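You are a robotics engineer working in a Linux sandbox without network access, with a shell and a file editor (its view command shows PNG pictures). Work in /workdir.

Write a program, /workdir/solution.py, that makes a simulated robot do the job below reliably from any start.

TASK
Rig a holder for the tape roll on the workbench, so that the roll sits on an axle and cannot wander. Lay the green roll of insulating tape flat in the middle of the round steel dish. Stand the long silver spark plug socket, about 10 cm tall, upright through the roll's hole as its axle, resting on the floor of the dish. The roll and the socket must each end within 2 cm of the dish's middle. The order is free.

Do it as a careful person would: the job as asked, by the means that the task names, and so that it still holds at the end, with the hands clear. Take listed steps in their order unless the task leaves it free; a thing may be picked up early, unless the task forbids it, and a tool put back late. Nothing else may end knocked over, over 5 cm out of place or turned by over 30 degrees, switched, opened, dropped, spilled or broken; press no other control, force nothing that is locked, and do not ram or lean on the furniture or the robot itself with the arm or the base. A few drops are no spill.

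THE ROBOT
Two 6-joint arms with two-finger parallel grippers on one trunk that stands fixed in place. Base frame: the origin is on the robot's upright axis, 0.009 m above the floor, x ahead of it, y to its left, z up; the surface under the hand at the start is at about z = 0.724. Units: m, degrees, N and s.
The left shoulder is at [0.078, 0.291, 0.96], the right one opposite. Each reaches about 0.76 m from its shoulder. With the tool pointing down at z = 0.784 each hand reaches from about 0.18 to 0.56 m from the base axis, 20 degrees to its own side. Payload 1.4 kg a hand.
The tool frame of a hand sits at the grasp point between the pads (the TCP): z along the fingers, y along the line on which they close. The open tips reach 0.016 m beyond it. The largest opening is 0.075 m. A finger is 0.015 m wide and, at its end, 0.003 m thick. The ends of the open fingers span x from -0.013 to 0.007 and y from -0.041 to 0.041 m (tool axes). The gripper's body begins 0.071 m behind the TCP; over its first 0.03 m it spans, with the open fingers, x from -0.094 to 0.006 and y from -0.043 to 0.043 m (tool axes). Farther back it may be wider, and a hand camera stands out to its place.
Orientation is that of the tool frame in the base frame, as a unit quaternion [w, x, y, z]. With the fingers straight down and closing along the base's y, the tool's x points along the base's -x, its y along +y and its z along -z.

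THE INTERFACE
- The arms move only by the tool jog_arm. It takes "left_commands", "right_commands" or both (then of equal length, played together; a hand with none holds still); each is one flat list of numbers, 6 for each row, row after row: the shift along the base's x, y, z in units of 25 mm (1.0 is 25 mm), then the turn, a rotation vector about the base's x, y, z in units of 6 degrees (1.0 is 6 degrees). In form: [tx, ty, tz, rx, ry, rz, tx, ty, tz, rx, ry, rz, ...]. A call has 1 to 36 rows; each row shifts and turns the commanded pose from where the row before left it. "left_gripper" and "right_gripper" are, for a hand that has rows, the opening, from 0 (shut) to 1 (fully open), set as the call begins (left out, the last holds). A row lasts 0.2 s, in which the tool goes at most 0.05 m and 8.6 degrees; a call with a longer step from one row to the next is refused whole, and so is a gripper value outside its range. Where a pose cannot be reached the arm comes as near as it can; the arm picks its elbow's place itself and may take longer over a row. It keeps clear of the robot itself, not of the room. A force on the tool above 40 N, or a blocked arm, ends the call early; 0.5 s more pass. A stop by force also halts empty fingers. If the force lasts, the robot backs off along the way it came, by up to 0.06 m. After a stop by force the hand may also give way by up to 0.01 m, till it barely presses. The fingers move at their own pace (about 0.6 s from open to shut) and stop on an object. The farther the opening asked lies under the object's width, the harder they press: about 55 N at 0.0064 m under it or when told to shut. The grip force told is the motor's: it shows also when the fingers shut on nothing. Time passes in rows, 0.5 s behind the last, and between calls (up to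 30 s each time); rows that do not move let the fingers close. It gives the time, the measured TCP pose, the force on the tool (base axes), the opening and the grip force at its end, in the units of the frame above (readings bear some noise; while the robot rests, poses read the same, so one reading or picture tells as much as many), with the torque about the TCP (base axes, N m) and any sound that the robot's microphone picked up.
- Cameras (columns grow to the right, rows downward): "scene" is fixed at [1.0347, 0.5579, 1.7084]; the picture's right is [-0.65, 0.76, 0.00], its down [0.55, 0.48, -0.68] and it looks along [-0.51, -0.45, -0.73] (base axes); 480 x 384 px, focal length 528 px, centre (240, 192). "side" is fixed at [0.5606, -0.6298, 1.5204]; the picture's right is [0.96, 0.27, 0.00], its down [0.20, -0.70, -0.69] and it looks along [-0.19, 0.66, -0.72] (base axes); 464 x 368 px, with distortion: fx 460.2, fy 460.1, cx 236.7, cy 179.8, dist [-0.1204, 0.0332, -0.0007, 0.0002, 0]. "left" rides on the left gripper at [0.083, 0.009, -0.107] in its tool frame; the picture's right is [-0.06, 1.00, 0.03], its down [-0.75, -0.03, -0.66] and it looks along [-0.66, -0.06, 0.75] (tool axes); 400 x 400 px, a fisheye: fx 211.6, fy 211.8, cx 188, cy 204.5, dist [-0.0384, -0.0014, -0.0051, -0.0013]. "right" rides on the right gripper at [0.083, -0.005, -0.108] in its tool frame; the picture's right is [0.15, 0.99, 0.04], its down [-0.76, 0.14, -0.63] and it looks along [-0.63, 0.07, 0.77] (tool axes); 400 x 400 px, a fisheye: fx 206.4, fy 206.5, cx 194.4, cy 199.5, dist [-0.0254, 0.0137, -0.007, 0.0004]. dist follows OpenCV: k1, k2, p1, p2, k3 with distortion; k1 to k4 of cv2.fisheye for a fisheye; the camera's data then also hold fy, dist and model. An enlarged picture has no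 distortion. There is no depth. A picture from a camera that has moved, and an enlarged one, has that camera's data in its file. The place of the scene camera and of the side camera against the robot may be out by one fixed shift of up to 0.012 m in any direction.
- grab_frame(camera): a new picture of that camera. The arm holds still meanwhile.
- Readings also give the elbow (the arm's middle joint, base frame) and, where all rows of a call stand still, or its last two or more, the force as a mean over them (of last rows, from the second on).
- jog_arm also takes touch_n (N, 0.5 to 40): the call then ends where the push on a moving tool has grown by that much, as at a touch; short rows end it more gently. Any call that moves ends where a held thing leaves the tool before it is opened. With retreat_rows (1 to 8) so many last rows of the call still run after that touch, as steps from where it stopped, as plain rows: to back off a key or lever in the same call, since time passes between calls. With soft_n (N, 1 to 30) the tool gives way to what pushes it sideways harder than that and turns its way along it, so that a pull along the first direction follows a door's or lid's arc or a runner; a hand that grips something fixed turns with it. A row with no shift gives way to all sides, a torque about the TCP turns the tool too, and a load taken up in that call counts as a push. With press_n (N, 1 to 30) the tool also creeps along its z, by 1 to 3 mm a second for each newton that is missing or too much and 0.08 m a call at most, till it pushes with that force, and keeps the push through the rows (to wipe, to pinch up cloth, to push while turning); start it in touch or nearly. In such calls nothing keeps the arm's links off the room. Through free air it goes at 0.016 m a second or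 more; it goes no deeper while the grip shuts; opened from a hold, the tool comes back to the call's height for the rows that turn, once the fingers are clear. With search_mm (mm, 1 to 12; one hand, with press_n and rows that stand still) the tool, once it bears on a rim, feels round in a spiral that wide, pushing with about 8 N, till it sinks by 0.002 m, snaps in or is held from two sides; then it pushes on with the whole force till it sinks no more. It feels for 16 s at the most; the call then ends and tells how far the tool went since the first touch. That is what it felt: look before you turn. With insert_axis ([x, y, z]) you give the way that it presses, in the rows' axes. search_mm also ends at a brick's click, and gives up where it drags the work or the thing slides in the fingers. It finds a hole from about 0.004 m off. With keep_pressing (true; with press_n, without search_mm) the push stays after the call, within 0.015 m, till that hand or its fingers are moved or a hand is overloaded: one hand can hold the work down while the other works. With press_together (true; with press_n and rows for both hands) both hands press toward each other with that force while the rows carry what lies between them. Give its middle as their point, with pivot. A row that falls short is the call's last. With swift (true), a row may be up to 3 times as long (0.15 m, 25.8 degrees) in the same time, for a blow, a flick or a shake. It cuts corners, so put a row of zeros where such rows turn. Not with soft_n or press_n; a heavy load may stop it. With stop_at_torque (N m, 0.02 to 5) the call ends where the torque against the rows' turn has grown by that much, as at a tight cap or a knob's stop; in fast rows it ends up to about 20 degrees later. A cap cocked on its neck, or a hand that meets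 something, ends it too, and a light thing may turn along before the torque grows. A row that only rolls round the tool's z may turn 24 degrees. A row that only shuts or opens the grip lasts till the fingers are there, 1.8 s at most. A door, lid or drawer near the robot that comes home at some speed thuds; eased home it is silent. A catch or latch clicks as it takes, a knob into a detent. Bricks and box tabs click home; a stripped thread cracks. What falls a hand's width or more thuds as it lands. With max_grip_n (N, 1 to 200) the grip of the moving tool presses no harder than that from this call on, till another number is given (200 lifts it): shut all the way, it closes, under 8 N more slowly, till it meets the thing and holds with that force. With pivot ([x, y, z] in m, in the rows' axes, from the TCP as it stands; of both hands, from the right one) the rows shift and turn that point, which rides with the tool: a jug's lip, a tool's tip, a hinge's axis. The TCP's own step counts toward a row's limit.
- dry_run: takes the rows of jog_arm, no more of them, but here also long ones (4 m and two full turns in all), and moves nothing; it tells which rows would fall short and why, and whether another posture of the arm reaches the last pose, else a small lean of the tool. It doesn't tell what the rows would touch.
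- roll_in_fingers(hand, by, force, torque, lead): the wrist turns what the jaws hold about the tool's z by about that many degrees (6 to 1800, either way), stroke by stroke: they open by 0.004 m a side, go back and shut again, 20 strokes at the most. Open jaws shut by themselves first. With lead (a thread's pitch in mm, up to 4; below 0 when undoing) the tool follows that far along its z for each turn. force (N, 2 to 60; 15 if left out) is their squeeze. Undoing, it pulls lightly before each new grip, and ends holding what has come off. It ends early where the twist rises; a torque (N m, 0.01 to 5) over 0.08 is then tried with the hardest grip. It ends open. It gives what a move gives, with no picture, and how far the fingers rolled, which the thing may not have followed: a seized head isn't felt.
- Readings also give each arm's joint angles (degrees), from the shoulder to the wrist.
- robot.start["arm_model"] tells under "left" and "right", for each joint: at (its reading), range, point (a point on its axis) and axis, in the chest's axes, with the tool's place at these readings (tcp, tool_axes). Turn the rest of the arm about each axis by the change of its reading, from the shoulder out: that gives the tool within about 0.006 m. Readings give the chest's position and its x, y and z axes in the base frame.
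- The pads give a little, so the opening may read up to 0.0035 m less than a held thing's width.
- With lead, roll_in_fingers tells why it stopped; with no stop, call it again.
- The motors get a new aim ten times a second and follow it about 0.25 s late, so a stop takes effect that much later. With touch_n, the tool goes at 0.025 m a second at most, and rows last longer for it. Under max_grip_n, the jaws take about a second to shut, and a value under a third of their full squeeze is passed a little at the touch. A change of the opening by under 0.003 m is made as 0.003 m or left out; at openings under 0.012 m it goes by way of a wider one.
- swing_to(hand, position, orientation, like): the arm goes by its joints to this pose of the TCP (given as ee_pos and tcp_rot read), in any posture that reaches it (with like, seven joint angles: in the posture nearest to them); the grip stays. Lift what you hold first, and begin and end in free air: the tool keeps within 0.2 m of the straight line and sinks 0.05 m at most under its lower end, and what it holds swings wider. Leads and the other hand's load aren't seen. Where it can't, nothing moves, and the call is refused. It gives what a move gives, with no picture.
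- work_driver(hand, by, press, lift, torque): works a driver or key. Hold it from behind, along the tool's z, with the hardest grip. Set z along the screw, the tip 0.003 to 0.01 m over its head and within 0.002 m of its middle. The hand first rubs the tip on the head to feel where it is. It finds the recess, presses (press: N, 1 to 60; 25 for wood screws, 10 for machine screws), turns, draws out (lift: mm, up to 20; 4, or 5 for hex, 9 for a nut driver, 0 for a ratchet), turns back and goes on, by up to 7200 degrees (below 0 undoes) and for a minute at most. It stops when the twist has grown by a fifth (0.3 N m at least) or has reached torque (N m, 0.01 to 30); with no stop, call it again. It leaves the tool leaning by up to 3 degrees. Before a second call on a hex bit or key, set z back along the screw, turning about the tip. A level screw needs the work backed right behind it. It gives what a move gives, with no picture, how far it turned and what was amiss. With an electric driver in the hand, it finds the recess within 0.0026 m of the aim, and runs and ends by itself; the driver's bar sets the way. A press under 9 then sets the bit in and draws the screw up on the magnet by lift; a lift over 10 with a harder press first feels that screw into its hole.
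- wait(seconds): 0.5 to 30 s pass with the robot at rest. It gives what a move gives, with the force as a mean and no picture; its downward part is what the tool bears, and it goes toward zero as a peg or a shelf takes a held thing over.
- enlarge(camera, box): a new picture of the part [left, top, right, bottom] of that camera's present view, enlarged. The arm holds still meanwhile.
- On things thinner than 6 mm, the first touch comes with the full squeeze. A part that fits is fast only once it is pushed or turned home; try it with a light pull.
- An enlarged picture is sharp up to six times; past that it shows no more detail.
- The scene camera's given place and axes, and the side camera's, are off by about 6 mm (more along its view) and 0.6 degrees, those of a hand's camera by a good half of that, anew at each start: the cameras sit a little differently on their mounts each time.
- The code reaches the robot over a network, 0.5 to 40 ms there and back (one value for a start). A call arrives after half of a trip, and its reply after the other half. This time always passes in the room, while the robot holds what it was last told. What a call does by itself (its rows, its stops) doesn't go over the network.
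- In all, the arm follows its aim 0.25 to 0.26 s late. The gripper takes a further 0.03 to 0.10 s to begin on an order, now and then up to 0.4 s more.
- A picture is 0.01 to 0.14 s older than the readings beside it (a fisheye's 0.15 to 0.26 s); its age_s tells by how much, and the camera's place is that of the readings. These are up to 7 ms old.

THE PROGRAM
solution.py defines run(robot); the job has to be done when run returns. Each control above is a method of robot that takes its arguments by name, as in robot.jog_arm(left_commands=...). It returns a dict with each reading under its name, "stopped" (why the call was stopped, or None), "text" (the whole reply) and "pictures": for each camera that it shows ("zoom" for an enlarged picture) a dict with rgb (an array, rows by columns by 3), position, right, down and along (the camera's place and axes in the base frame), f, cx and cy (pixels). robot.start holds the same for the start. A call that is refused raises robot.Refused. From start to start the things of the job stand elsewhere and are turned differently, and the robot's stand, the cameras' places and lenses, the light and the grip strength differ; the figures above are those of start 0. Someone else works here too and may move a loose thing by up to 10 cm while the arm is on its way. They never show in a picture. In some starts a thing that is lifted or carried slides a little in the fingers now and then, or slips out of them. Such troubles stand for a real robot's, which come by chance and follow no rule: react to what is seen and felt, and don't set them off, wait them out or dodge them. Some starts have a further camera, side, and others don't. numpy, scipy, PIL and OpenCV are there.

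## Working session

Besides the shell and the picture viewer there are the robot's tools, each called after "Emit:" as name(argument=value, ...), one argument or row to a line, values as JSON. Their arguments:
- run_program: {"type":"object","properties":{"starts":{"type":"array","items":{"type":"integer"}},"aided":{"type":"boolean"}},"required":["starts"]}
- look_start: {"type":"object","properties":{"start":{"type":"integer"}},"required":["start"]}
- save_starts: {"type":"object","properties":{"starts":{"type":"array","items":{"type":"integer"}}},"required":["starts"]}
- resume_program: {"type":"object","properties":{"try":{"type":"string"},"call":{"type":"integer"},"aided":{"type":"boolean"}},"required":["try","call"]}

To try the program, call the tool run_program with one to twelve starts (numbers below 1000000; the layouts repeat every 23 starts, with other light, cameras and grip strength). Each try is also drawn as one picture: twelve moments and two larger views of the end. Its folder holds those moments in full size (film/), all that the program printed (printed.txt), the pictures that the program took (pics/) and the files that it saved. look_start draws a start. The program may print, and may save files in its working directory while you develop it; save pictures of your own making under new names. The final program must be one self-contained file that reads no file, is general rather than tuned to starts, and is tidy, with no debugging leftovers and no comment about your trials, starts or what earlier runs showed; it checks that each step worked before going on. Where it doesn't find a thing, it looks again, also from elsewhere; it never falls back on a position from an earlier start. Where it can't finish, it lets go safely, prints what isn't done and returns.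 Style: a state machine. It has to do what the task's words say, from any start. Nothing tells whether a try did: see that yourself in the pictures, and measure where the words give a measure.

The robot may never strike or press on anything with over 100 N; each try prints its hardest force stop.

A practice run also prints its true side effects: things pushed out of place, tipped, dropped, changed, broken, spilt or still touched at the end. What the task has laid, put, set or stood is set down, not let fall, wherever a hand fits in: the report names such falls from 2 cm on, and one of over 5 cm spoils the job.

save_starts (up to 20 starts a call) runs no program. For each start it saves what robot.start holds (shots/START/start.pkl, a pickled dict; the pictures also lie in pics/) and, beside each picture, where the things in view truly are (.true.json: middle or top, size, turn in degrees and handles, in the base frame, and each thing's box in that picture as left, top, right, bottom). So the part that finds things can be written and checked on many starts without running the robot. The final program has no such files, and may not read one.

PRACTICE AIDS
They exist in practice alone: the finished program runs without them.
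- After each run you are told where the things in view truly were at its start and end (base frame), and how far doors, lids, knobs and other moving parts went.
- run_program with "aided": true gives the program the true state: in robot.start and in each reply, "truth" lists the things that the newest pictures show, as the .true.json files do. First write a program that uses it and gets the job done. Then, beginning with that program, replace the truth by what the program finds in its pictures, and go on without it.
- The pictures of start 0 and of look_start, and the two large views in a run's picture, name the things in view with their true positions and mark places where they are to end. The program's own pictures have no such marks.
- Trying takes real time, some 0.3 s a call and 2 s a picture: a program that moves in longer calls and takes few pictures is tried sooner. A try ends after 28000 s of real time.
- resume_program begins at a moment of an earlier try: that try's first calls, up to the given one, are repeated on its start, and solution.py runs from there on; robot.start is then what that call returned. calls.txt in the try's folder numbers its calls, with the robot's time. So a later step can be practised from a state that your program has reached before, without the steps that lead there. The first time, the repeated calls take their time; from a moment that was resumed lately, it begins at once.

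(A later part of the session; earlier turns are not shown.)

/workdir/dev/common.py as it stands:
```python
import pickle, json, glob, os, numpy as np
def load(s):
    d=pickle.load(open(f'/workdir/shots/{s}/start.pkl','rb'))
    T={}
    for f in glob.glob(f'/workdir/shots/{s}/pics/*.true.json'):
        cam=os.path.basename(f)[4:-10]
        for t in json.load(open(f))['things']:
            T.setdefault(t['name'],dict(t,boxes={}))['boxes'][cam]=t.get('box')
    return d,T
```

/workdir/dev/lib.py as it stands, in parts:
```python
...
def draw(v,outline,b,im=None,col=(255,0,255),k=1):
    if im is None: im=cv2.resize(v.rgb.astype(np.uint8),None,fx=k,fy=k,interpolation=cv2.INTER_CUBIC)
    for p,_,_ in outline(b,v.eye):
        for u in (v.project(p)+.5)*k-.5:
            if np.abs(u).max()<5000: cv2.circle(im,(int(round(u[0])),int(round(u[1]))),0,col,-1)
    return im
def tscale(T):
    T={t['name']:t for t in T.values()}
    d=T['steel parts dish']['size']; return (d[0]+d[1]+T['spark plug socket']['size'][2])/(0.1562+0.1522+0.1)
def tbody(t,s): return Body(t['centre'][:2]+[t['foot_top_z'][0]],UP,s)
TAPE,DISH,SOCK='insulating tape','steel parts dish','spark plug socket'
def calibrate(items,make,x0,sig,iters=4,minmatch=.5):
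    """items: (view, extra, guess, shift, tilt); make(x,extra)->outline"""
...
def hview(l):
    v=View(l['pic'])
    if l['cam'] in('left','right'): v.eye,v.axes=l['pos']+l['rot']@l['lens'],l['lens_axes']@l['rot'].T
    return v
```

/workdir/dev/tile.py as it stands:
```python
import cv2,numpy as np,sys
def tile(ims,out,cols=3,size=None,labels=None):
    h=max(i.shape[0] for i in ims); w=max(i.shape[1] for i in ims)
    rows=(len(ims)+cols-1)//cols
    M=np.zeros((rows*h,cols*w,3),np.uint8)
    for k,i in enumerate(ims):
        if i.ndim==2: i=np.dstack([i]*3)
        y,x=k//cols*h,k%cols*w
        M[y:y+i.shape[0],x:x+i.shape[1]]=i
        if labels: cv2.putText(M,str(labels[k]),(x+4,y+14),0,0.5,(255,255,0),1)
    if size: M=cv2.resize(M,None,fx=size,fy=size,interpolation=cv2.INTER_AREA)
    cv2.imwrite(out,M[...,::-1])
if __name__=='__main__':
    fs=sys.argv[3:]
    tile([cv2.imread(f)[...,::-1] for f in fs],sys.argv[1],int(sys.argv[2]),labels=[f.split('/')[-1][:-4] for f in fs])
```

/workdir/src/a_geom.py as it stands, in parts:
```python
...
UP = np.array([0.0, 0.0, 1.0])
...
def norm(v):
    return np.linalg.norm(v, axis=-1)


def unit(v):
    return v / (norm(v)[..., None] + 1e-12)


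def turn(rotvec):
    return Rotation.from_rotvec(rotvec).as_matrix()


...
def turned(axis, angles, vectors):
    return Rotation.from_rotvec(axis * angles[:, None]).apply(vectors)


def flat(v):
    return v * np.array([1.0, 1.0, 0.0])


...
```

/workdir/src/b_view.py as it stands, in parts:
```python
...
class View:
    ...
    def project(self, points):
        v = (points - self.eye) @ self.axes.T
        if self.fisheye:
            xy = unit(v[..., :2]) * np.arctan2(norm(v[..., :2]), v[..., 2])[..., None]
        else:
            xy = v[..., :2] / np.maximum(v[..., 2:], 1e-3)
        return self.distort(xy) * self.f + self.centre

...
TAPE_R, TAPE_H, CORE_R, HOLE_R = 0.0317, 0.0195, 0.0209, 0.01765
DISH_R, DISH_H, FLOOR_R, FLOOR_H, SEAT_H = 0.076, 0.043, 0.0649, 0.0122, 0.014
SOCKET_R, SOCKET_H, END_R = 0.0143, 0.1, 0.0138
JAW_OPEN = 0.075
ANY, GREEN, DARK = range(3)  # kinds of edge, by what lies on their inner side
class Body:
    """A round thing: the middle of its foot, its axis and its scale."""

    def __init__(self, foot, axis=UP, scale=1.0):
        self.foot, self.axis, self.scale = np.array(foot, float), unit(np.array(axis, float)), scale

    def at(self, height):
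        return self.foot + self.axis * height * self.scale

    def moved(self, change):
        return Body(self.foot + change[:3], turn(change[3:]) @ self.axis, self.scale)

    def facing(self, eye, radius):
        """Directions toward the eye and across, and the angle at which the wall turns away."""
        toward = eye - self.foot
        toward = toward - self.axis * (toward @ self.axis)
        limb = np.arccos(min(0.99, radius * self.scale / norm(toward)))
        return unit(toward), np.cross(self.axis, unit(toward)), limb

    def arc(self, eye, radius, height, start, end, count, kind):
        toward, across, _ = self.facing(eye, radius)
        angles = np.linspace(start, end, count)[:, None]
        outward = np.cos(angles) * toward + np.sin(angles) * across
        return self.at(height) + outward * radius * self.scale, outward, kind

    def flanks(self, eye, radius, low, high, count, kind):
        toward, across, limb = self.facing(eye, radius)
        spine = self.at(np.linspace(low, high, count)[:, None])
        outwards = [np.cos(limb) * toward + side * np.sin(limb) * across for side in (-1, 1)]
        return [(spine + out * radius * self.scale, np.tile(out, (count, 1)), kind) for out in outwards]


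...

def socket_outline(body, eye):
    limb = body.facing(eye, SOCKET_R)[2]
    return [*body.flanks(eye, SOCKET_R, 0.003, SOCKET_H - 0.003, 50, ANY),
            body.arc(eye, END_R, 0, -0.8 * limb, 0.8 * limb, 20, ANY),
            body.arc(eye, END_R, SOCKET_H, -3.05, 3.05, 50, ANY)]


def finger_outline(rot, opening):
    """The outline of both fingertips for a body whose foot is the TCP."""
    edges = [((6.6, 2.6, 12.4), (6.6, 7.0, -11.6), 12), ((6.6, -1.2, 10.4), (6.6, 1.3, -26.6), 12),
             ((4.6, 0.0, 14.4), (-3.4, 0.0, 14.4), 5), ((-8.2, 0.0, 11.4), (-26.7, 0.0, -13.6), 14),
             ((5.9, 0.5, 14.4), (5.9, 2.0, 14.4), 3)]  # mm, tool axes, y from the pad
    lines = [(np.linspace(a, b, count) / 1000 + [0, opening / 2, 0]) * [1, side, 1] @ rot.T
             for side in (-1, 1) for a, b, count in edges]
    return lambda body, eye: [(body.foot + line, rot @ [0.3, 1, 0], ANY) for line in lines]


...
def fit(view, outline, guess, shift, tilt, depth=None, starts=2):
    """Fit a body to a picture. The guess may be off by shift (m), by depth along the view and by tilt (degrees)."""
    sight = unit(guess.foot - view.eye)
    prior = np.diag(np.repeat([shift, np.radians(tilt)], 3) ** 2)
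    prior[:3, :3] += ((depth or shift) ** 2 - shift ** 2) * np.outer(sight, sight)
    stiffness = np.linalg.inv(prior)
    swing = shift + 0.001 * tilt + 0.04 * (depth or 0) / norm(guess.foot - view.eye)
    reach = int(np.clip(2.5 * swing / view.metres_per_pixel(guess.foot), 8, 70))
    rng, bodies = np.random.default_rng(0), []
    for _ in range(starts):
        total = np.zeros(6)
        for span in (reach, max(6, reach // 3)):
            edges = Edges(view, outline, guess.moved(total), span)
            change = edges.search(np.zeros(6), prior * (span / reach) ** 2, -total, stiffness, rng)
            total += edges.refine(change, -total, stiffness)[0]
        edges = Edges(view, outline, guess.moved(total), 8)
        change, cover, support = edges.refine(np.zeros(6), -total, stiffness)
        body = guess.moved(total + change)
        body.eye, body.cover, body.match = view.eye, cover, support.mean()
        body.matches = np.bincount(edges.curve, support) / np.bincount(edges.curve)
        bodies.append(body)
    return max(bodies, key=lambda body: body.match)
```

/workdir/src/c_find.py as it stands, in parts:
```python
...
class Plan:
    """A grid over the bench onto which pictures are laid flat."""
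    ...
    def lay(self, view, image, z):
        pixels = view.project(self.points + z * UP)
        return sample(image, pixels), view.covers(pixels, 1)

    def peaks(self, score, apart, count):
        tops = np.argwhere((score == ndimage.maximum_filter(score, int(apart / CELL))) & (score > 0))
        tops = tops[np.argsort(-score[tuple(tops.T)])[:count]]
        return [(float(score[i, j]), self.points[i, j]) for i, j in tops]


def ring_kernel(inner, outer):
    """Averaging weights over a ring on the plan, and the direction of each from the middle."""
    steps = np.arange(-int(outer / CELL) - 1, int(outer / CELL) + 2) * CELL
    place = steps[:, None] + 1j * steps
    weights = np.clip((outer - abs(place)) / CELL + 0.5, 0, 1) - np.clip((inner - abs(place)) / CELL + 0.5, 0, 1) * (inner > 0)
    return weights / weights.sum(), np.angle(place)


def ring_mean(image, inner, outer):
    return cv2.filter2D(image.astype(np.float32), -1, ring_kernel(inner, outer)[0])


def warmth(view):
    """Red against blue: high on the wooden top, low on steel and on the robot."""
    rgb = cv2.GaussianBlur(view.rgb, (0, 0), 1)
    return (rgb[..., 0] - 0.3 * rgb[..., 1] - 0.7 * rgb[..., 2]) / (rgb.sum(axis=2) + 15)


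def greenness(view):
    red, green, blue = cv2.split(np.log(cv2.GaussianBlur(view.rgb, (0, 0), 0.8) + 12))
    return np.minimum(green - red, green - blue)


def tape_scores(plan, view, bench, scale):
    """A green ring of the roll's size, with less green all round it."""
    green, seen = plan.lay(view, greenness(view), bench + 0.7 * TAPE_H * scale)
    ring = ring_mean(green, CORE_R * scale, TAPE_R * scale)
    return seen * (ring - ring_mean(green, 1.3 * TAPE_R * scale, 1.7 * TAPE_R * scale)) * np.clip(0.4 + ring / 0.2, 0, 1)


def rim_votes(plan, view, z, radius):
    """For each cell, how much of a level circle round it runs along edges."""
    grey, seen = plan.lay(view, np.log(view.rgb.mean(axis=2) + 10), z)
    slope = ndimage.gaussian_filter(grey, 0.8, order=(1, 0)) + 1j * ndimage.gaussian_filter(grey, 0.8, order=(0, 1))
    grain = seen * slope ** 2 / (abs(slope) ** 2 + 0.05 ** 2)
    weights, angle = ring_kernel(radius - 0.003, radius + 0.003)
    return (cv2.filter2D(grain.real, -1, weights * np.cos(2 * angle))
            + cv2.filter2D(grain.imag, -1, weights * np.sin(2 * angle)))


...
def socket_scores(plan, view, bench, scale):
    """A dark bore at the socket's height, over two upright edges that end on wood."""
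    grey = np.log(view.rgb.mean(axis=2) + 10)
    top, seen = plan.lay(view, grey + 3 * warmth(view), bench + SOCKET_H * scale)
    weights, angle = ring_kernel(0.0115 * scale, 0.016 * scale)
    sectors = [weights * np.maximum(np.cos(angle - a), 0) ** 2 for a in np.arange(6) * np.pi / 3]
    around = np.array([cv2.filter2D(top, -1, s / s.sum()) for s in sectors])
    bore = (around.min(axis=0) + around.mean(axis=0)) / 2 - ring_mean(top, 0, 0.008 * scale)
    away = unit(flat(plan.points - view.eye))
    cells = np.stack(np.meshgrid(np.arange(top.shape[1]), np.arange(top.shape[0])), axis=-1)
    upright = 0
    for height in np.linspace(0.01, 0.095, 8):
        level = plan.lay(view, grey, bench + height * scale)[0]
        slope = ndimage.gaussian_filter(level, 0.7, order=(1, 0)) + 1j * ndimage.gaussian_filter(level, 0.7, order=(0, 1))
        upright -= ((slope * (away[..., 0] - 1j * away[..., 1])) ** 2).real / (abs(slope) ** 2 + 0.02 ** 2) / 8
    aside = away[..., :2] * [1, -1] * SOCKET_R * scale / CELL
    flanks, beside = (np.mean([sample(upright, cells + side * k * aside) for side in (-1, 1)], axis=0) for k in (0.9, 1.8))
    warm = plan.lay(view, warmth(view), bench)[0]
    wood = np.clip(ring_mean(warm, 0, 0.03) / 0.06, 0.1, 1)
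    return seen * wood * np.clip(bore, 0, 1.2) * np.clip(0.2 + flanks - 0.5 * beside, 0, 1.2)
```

View /workdir/dev/t.png

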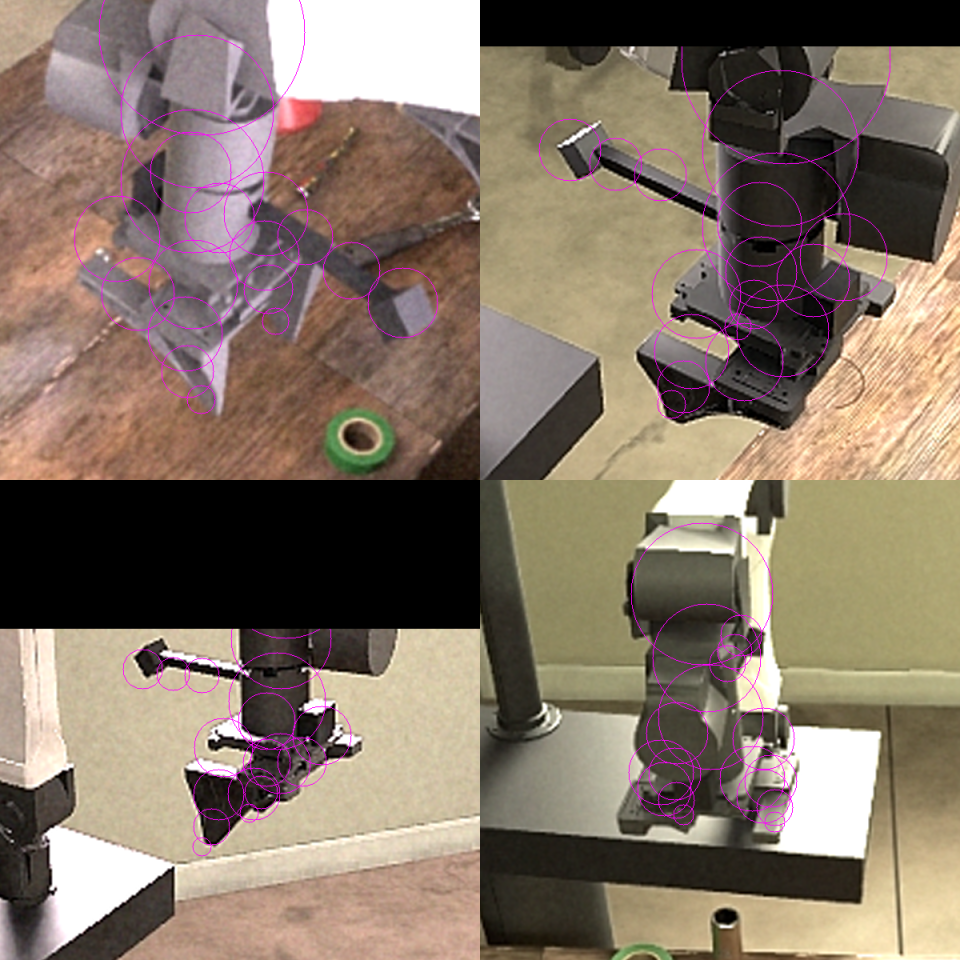

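```bash
cd /workdir && python - <<'E'
p='src/c_find.py'; s=open(p).read()
a=s.index('def tape_scores'); b=s.index('def rim_votes')
s=s[:a]+'''def tape_scores(plan, view, bench, scale):
    """A ring of the roll's size that is green all round, with less green inside it and outside."""
    green, seen = plan.lay(view, greenness(view), bench + TAPE_H * scale)
    ring = ring_least(green, CORE_R * scale, TAPE_R * scale)
    beside = 0.7 * ring_mean(green, 0, CORE_R * scale) + 0.3 * ring_mean(green, 1.2 * TAPE_R * scale, 1.7 * TAPE_R * scale)
    return seen * (ring - beside) * np.clip(0.4 + ring / 0.2, 0, 1)


'''+s[b:]
s=s.replace('''def warmth(view):''','''def ring_least(image, inner, outer):
    """Like ring_mean, but drawn down by the ring's lowest sector."""
    weights, angle = ring_kernel(inner, outer)
    sectors = [weights * np.maximum(np.cos(angle - a), 0) ** 2 for a in np.arange(6) * np.pi / 3]
    means = np.array([cv2.filter2D(image, -1, sector / sector.sum()) for sector in sectors])
    return (means.min(axis=0) + means.mean(axis=0)) / 2


def warmth(view):''')
a=s.index('    weights, angle = ring_kernel(0.0115'); b=s.index('    away = unit(flat(plan')
s=s[:a]+"    bore = ring_least(top, 0.0115 * scale, 0.016 * scale) - ring_mean(top, 0, 0.008 * scale)\n"+s[b:]
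open(p,'w').write(s)
E
cat > dev/t6.py <<'E'
import sys; sys.path.insert(0,'/workdir/dev')
from lib import *
from multiprocessing import Pool
K=dict(tape=(TAPE,tape_outline,tape_scores,.06),dish=(DISH,dish_outline,dish_scores,.08),sock=(SOCK,socket_outline,socket_scores,.03))
def job(s):
    out=[];ims=[];lab=[]
    st,log=pickle.load(open(f'/workdir/runs/009_start{s}/log.pkl','rb'))
    sc=tscale(log[0]['T']); rng=np.random.default_rng(s)
    for i,l in enumerate(log):
        if l['cam'] in('left','right') and not l['zoom']:
            ks=dict(tape_high=['tape'],dish_high=['dish'],dish_low=['dish'],placed=['tape','dish'],sock_high=['sock'],sock_low=['sock'],ins_high=['tape','dish'],end=['tape','dish','sock']).get(l['tag'],[])
            for k in ks:
                n,o,f,ap=K[k]; v=hview(l); t=tbody(l['T'][n],sc)
                z=hview(log[i+1]) if i+1<len(log) and log[i+1]['zoom'] and log[i+1]['cam']==l['cam'] else hview(l)
                E=turn(unit(rng.normal(size=3))*np.radians(4)); v.axes=v.axes@E.T; z.axes=z.axes@E.T
                P=Plan(t.foot[:2],(.16,.16)); zs=t.foot[2]+rng.normal()*.01+np.array([-.036,-.024,-.012,0,.012,.024,.036])
                c=sorted([(a,p+zz*UP) for zz in zs for a,p in P.peaks(f(P,v,zz,sc),ap,1)],key=lambda c:-c[0])
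                b=fit(z,o,Body(c[0][1],UP,sc),.005,3,.012)
                out.append(f"{s} {i} {l['tag']} {k} {c[0][0]:.2f} {((c[0][1]-t.foot)*1000).round(0)} m={b.match:.2f} {b.matches.round(2)} err {((E.T@(b.foot-v.eye)+v.eye-t.foot)*1000).round(1)} {np.degrees(E.T@b.axis)[:2].round(1)}")
                if b.match<.55: ims.append(draw(z,o,b)); lab.append(f'{s} {i} {k} {b.match:.2f}')
    return out,ims,lab
R=Pool(2).map(job,(12,2,0,9))
for r in R: print('\n'.join(r[0]))
tile(sum([r[1] for r in R],[]),'/workdir/dev/t.png',4,labels=sum([r[2] for r in R],[]))
E
time OMP_NUM_THREADS=1 python dev/t6.py
```

```text
12 12 tape_high tape 0.55 [ -7.  15. -17.] m=0.88 [0.88 0.86 0.85 0.94 0.96 0.93] err [-3.4 13.6  1. ] [ 1.  -2.3]
12 15 tape_high tape 0.56 [10. 13. -1.] m=0.88 [0.88 0.88 0.84 0.94 0.92 0.9 ] err [ 2.3  4.6 -1.6] [0.4 0.7]
12 20 dish_high dish 0.57 [-17.  -2.  -7.] m=0.86 [0.87 0.85] err [-4.9 -1.7  0. ] [0.6 0.4]
12 21 dish_low dish 0.45 [  0. -17.  -6.] m=0.66 [0.68 0.6 ] err [-2.  -4.3 -1.8] [ 0.7 -1. ]
12 25 placed tape 0.37 [-7.  3. -6.] m=0.80 [0.97 0.86 0.95 0.16 0.87 0.39] err [-0.8 -3.9 -1.3] [-0.1 -0.6]
12 25 placed dish 0.62 [ 0. -2. 11.] m=0.80 [0.87 0.67] err [-2.1 -4.3 -0.1] [ 0.3 -0.7]
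12 27 sock_high sock 1.35 [ 15. -10.  -7.] m=0.41 [0.43 0.29 0.25 0.57] err [  6.6   2.4 -18.2] [ 3.9 -2.4]
12 29 sock_low sock 1.09 [ 0. 10.  6.] m=0.45 [0.44 0.4  0.24 0.59] err [ 2.   1.7 -8.3] [ 0.  -0.4]
12 34 ins_high tape 0.36 [ 5. -7. 10.] m=0.79 [0.95 0.79 0.91 0.19 0.93 0.64] err [-1.1  0.4 -3.6] [-0.3 -1.5]
12 34 ins_high dish 0.48 [8. 3. 6.] m=0.81 [0.83 0.78] err [-2.6 -0.4 -1.6] [ 0.4 -1.2]
12 47 end tape 0.23 [ 3. 10. -1.] m=0.63 [0.68 0.68 0.68 0.27 0.94 0.63] err [-1.4 -2.8 -2.9] [-0.3 -1.3]
12 47 end dish 0.60 [-7.  5. -7.] m=0.78 [0.83 0.68] err [-2.  -2.3 -1.5] [ 0.4 -1.2]
12 47 end sock 1.03 [  0. -10. -20.] m=0.67 [0.61 0.59 0.51 0.87] err [-1.5 -3.1 -4.6] [ 0.9 -0.9]
2 12 tape_high tape 0.60 [  5.  13. -12.] m=0.79 [0.82 0.77 0.76 0.77 0.83 0.74] err [-5.3 16.9 -5.6] [ 2.7 -1.5]
2 17 dish_high dish 0.26 [160.  -2.  32.] m=0.46 [0.55 0.28] err [130.8 -13.3  55.4] [-0.2  1.6]
2 18 dish_low dish 0.65 [ 10.   8. -39.] m=0.50 [0.73 0.03] err [  9.8  -5.4 -48.9] [1.5 0.3]
2 22 placed tape 0.30 [-18.   3.  23.] m=0.77 [0.95 0.95 0.83 0.23 0.66 0.14] err [-13.1  -1.3   5.7] [-0.1 -0.9]
2 22 placed dish 0.56 [ 27.   8. -33.] m=0.36 [0.46 0.16] err [ 17.9  -3.8 -47.4] [7.5 1.1]
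2 24 sock_high sock 1.08 [  5.  13. -20.] m=0.54 [0.54 0.43 0.2  0.77] err [ 27.7  -2.4 -29.9] [-4.   0.2]
2 26 sock_low sock 0.93 [-7. 10. -4.] m=0.61 [0.64 0.42 0.38 0.87] err [-1.7  3.8 -8.8] [ 0.7 -0.5]
2 31 ins_high tape 0.21 [-0. -7.  1.] m=0.58 [0.74 0.57 0.6  0.14 0.68 0.58] err [-9.6 -1.7  1.1] [-1.4 -1. ]
2 31 ins_high dish 0.58 [-15.   5.  -9.] m=0.77 [0.77 0.77] err [-12.1  -2.7   3.4] [-0.1  0.2]
2 44 end tape 0.22 [-20. -12.  -4.] m=0.59 [0.68 0.68 0.63 0.24 0.71 0.22] err [-11.6  -1.5   4. ] [-0.3 -0.9]
2 44 end dish 0.49 [-20.  -7. -11.] m=0.68 [0.72 0.61] err [-14.3  -2.2   5.4] [ 0.1 -0.5]
2 44 end sock 0.56 [ 15. -10. -23.] m=0.49 [0.32 0.65 0.54 0.5 ] err [-1.6 -3.1  1.6] [-5.3  0.1]
0 12 tape_high tape 0.54 [ 13. -17.  13.] m=0.76 [0.76 0.67 0.76 0.9  0.81 0.73] err [  0.8 -24.   17. ] [-3.6  3.8]
0 17 dish_high dish 0.55 [ 8. -2.  9.] m=0.67 [0.76 0.51] err [-1.2 -6.  17.1] [0.6 0.7]
0 18 dish_low dish 0.33 [  0. -15.  24.] m=0.55 [0.55 0.56] err [ -1.6 -11.5  15.2] [-0.1  0.7]
9 12 tape_high tape 0.48 [-22. -20.  31.] m=0.89 [0.9  0.86 0.9  0.91 0.88 0.79] err [ -8.8 -20.2  20.7] [-0.4  5.2]
9 17 dish_high dish 0.46 [ 5. 10. 15.] m=0.72 [0.79 0.57] err [-1.3  2.  20.8] [-0.3  0.6]
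9 18 dish_low dish 0.33 [-15.  -5.  26.] m=0.64 [0.66 0.58] err [-4.1  0.8 19.2] [-0.4  0.2]
real	0m4.715s
user	0m7.923s
sys	0m0.594s
```

View /workdir/dev/t.png

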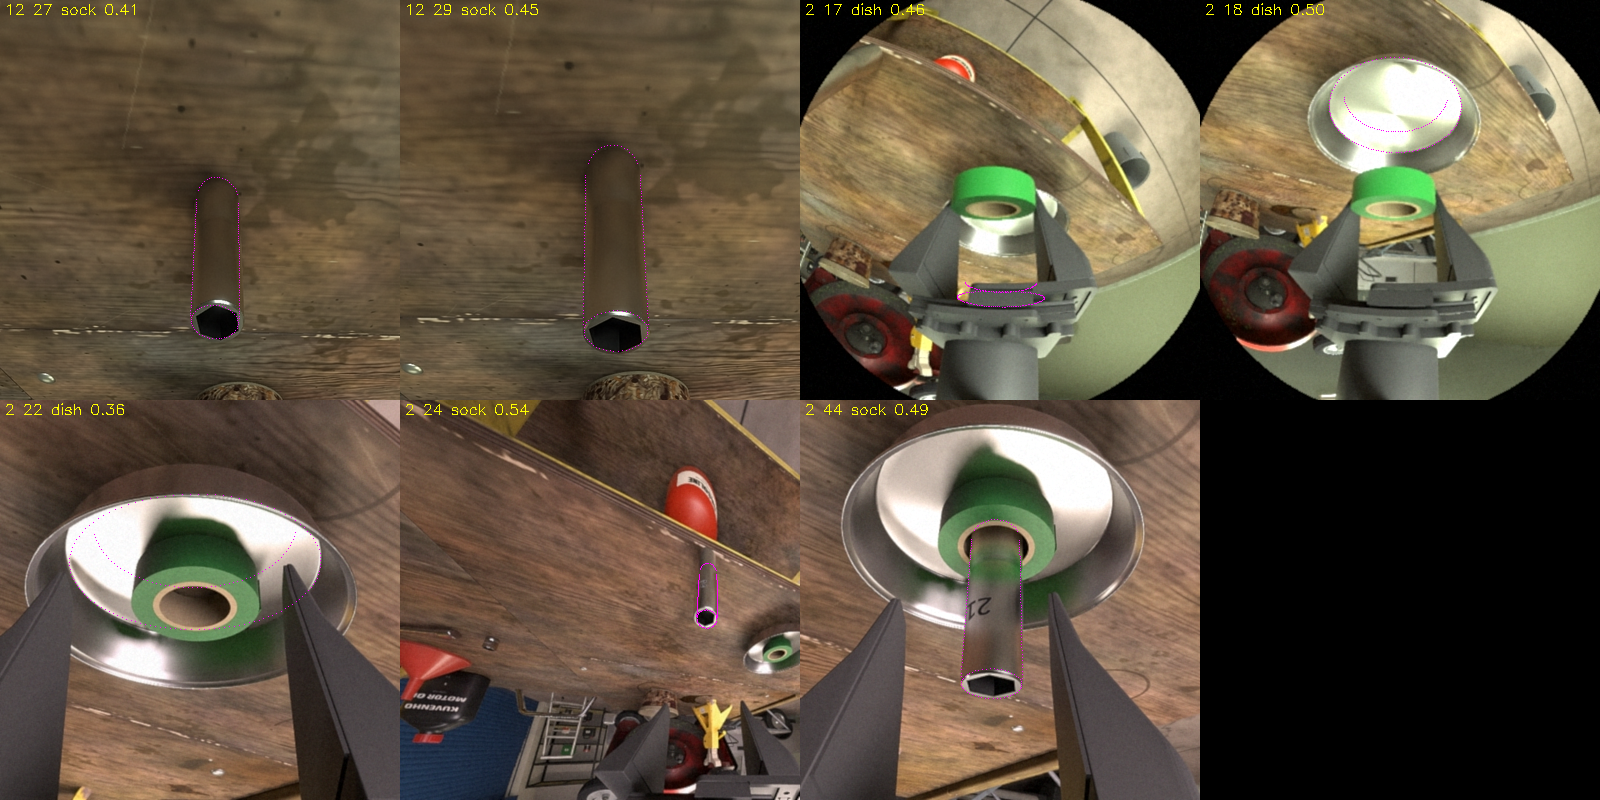

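```bash
cd /workdir && python - <<'E'
p='src/b_view.py'; s=open(p).read()
s=s.replace("SOCKET_R, SOCKET_H, END_R = 0.0143, 0.1, 0.0138","SOCKET_R, SOCKET_H, END_R, BORE_R = 0.0143, 0.1, 0.0138, 0.011")
s=s.replace('''    """A round thing: the middle of its foot, its axis and its scale."""

    def __init__(self, foot, axis=UP, scale=1.0):
        self.foot, self.axis, self.scale = np.array(foot, float), unit(np.array(axis, float)), scale
''','''    """A round thing: the middle of its foot, its axis, its scale and a spoke that turns with it."""

    def __init__(self, foot, axis=UP, scale=1.0, spoke=(1.0, 0.3, 0.2)):
        self.foot, self.axis, self.scale = np.array(foot, float), unit(np.array(axis, float)), scale
        self.spoke = unit(spoke - self.axis * (self.axis @ spoke))
''')
s=s.replace('''        return Body(self.foot + change[:3], turn(change[3:]) @ self.axis, self.scale)
''','''        rot = turn(change[3:])
        return Body(self.foot + change[:3], rot @ self.axis, self.scale, rot @ self.spoke)
''')
a=s.index('def socket_outline'); b=s.index('def finger_outline')
s=s[:a]+'''def shaft_outline(body, eye):
    """The socket as seen from the side."""
    limb = 0.85 * body.facing(eye, SOCKET_R)[2]
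    return [*body.flanks(eye, SOCKET_R, 0.003, SOCKET_H - 0.003, 50, ANY),
            body.arc(eye, END_R, 0, -limb, limb, 24, ANY), body.arc(eye, END_R, SOCKET_H, -limb, limb, 24, ANY)]


def socket_outline(body, eye):
    """The socket with its six-sided bore."""
    flats = turned(body.axis, np.arange(6) * np.pi / 3, body.spoke)
    steps = np.linspace(-0.48, 0.48, 10)[:, None]
    return [*shaft_outline(body, eye), body.arc(eye, END_R, SOCKET_H, 1.4, 2 * np.pi - 1.4, 26, ANY),
            *((body.at(SOCKET_H) + (out + steps * np.cross(body.axis, out)) * BORE_R * body.scale, out, DARK)
              for out in flats)]


'''+s[b:]
s=s.replace('''    stiffness = np.linalg.inv(prior)
''','''    prior[3:, 3:] += 0.04 * np.outer(guess.axis, guess.axis)
    stiffness = np.linalg.inv(prior)
''')
s=s.replace('''    for _ in range(starts):
        total = np.zeros(6)
''','''    for _ in range(starts):
        guess, total = guess.moved(np.r_[0, 0, 0, guess.axis * np.pi / 3 / starts]), np.zeros(6)
''')
open(p,'w').write(s)
E
cat > dev/c2.py <<'E'
import sys; sys.path.insert(0,'/workdir/dev')
from lib import *
import lib
I=[]
for s in (12,2,0,9):
    st,log=pickle.load(open(f'/workdir/runs/009_start{s}/log.pkl','rb'))
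    T=log[0]['T']; sc=tscale(T)
    for i,l in enumerate(log):
        t=tbody(l['T'][SOCK],sc); v=hview(l)
        if l['tag']=='survey_sock': g=Body(l['guess'][1],UP,sc)
        elif l['tag'] in('sock_high','sock_low') and l['zoom'] and (s,i)!=(2,25): g=t
        else: continue
        if norm(flat(g.foot-t.foot))<.04:
            g=fit(v,socket_outline,g,.005,1,.01,starts=3); I.append((v,None,g,.004,1)); print(s,i,round(g.match,2),g.matches.round(2),((g.at(.1)-t.at(.1))*1000).round(1))
def mk(x,e):
    def o(b,eye):
        lib.SOCKET_R,lib.END_R,lib.BORE_R=x
        return socket_outline(b,eye)
    return o
x,B=calibrate(I,mk,[SOCKET_R,END_R,BORE_R],.001,4,.35)
ims=[]
for it,b in zip(I,B):
    u=(it[0].project(b.at(.08))*2).astype(int); im=np.pad(draw(it[0],mk(x,0),b,k=2),((200,200),(200,200),(0,0))); ims.append(im[u[1]:u[1]+400,u[0]+75:u[0]+325])
tile(ims,'/workdir/dev/t.png',6,labels=[round(b.match,2) for b in B])
E
OMP_NUM_THREADS=1 python dev/c2.py
```

```text
12 3 0.62 [0.52 0.41 0.23 0.64 0.81 0.9  0.96 0.95 0.95 0.96 0.86] [-4.8 -9.2 -9.9]
12 9 0.76 [0.82 0.84 0.15 0.7  0.86 0.89 0.81 0.85 0.89 0.89 0.9 ] [  0.3 -10.4   2.7]
12 28 0.53 [0.4  0.27 0.22 0.67 0.42 0.98 0.96 0.88 0.98 0.96 0.95] [ 3.3  1.2 -7.5]
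12 30 0.54 [0.44 0.38 0.23 0.5  0.43 0.94 0.97 0.96 0.91 0.87 0.97] [ 2.7  0.9 -6.9]
2 3 0.74 [0.73 0.55 0.29 0.81 0.97 0.99 0.98 0.85 0.93 0.99 0.99] [3.3 8.2 5.6]
2 9 0.65 [0.75 0.29 0.37 0.75 0.79 0.69 0.96 0.99 0.87 0.98 0.9 ] [ 9.  -6.9 -0.1]
2 27 0.64 [0.61 0.39 0.34 0.72 0.88 0.76 0.89 0.92 0.83 0.88 0.89] [ 0.7  2.5 -9.8]
0 3 0.54 [0.29 0.48 0.21 0.78 0.6  0.75 0.74 0.88 0.91 0.77 0.73] [18.2  4.7  5.8]
0 9 0.78 [0.84 0.76 0.25 0.75 0.8  0.99 1.   0.93 0.97 0.97 0.85] [ 5.4  0.6 -6. ]
9 3 0.75 [0.85 0.85 0.21 0.7  0.76 0.73 0.86 0.84 0.8  0.84 0.78] [ 11.6 -20.4  -7.8]
9 9 0.61 [0.63 0.39 0.14 0.62 0.79 0.81 0.9  0.95 0.92 0.82 0.91] [ 6.7 -4.  -2.3]
0 11 11 [0.6046 0.6507] [14.36 13.81 10.87]
1 11 11 [0.5615 0.6672] [14.37 13.81 10.85]
2 11 11 [0.5504 0.6682] [14.38 13.81 10.85]
3 11 11 [0.5486 0.668 ] [14.38 13.81 10.85]
```

View /workdir/dev/t.png

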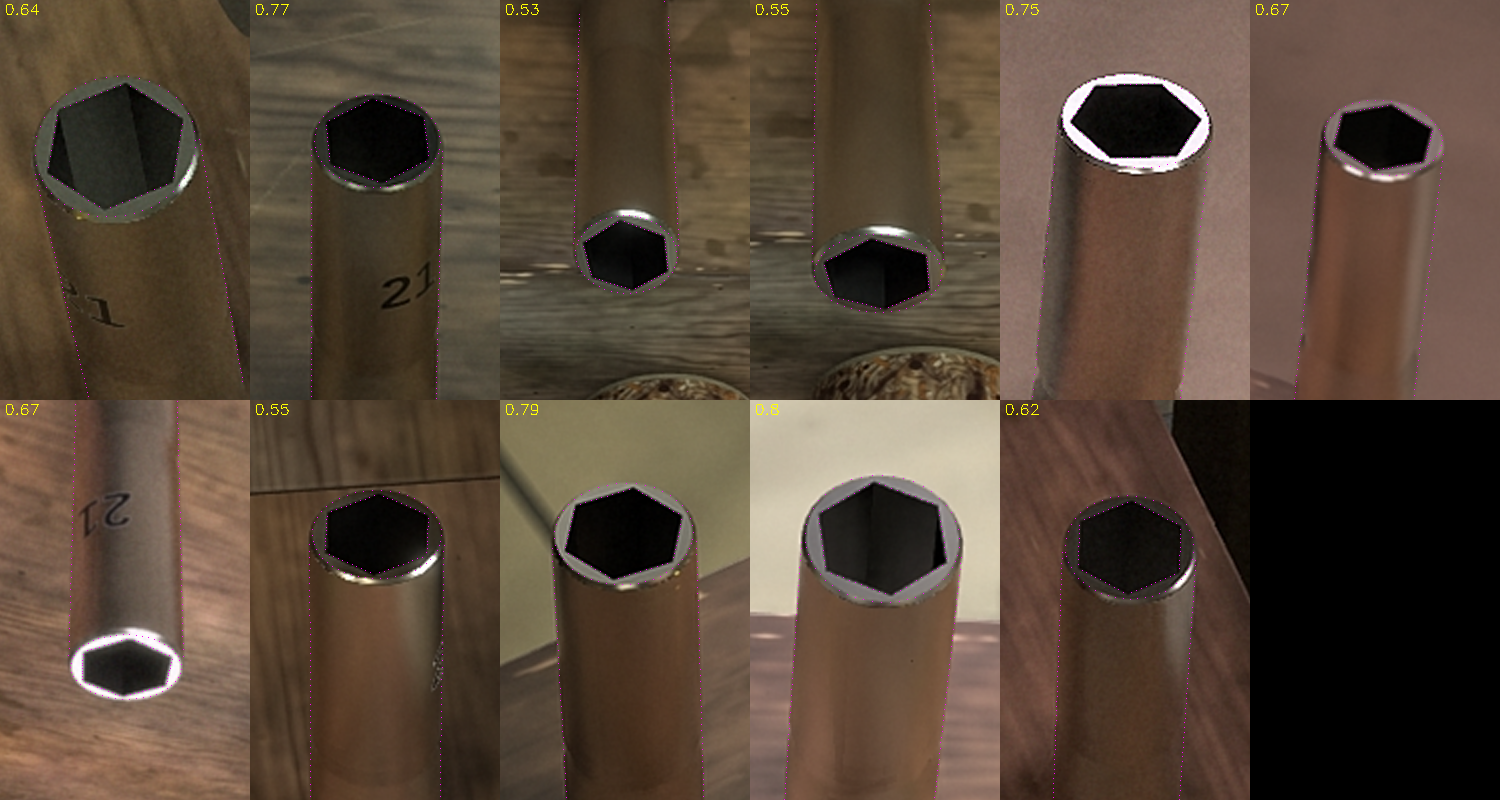

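```bash
cd /workdir && sed -i 's/SOCKET_R, SOCKET_H, END_R, BORE_R = .*/SOCKET_R, SOCKET_H, END_R, BORE_R = 0.0144, 0.1, 0.0138, 0.01085/' src/b_view.py && cat > dev/t7.py <<'E'
import sys; sys.path.insert(0,'/workdir/dev')
from lib import *
ims=[]
for s in (12,2):
    st,log=pickle.load(open(f'/workdir/runs/009_start{s}/log.pkl','rb'))
    T=log[0]['T']; sc=tscale(T)
    for i,l in enumerate(log):
        if l['tag'] in('sock_grip','ins_high','ins_low','end') and l['zoom'] and l['cam'] in('left','right'):
            v=hview(l); T=l['T']; S=np.array(T[SOCK]['centre']); P=np.array(T[TAPE]['centre'])
            if l['tag']=='end': o=socket_outline; b=fit(v,o,tbody(T[SOCK],sc),.005,3,starts=3)
            else: o=shaft_outline; b=fit(v,o,Body(l['pos']-(.1*sc-.02)*UP,UP,sc),.005,3,starts=3)
            im=draw(v,o,b,k=2)
            print(s,i,l['tag'],round(b.match,2),b.matches.round(2),'in tool',((b.foot-l['pos'])@l['rot']*1000).round(1),np.degrees(b.axis[:2]).round(1),'sd',(np.sqrt(np.diag(b.cover))[:3]*1000).round(1),T[SOCK]['tilt'],end=' ')
            if l['tag']!='sock_grip':
                t=fit(v,tape_outline,tbody(T[TAPE],sc),.007,2,starts=3); d=fit(v,dish_outline,Body(t.foot-P+T[DISH]['centre']-[0,0,.012],UP,sc),.004,2)
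                print(round(t.match,2),'rel err',((b.at(.05)-t.at(TAPE_H/2)-S+P)*1000).round(1),'dish',((t.foot-d.foot-flat(P-T[DISH]['centre']))*1000/sc).round(1),end='')
                draw(v,tape_outline,t,im,k=2,col=(255,255,0))
            print()
            if l['tag'].startswith('ins'): ims.append(im[100:760,270:570])
tile(ims,'/workdir/dev/t.png',6)
E
OMP_NUM_THREADS=1 python dev/t7.py
```

```text
12 33 sock_grip 0.5 [0.51 0.48 0.42 0.61] in tool [53.2  0.2 67.5] [ 6.4 -0.8] sd [0.2 0.1 0.1] 0 
12 35 ins_high 0.64 [0.64 0.75 0.39 0.69] in tool [52.4  0.4 72. ] [2.2 0.5] sd [0.4 0.2 0.4] 1 0.79 rel err [ 1.8 -1.8 -2.3] dish [ 1.5  0.7 12.5]
12 39 ins_low 0.69 [0.6  0.74 0.83 0.64] in tool [50.5  0.3 72.8] [1.2 0.6] sd [0.2 0.1 0.3] 1 0.69 rel err [ 2.4 -1.8 -2.7] dish [ 1.1  0.3 13.2]
12 43 ins_low 0.66 [0.61 0.67 0.78 0.6 ] in tool [51.3  0.6 74.7] [1.5 0.4] sd [0.2 0.1 0.3] 1 0.59 rel err [ 2.7 -1.3 -2.2] dish [ 1.2  0.4 13.4]
12 48 end 0.74 [0.6  0.59 0.52 0.73 0.94 0.97 0.99 0.98 0.99 0.98 0.97] in tool [101.4   1.5 156.8] [ 1.2 -0.8] sd [0.3 0.2 0.5] 0 0.63 rel err [ 1.4 -0.7 -2.8] dish [ 0.6 -0.5 13.1]
2 30 sock_grip 0.54 [0.57 0.48 0.43 0.68] in tool [52.2  0.3 64.9] [ 3.7 -1.5] sd [0.2 0.1 0.2] 1 
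2 32 ins_high 0.59 [0.51 0.65 0.66 0.58] in tool [48.9 -0.1 67.8] [3.1 0.1] sd [0.5 0.2 0.5] 4 0.58 rel err [ 1.3 -1.1 -2. ] dish [ 2.8  1.  11.4]
2 36 ins_low 0.65 [0.48 0.7  0.86 0.69] in tool [49.4  0.1 66.6] [ 2.5 -0.4] sd [0.3 0.1 0.3] 1 0.7 rel err [ 3.1 -2.1 -1.8] dish [ 0.8  1.5 13. ]
2 40 ins_low 0.57 [0.44 0.6  0.7  0.65] in tool [49.5  0.1 66.2] [ 2.  -0.4] sd [0.3 0.1 0.4] 1 0.59 rel err [ 1.9 -1.2 -2. ] dish [ 1.9  0.9 12.6]
2 45 end 0.57 [0.26 0.6  0.38 0.75 0.65 0.77 0.84 0.65 0.84 0.95 0.64] in tool [-20.6   1.9 119.6] [-1.8 -0.2] sd [0.4 0.1 0.3] 0 0.59 rel err [ 9.2 -1.6 -4.2] dish [ 2.9  0.7 12.4]
```

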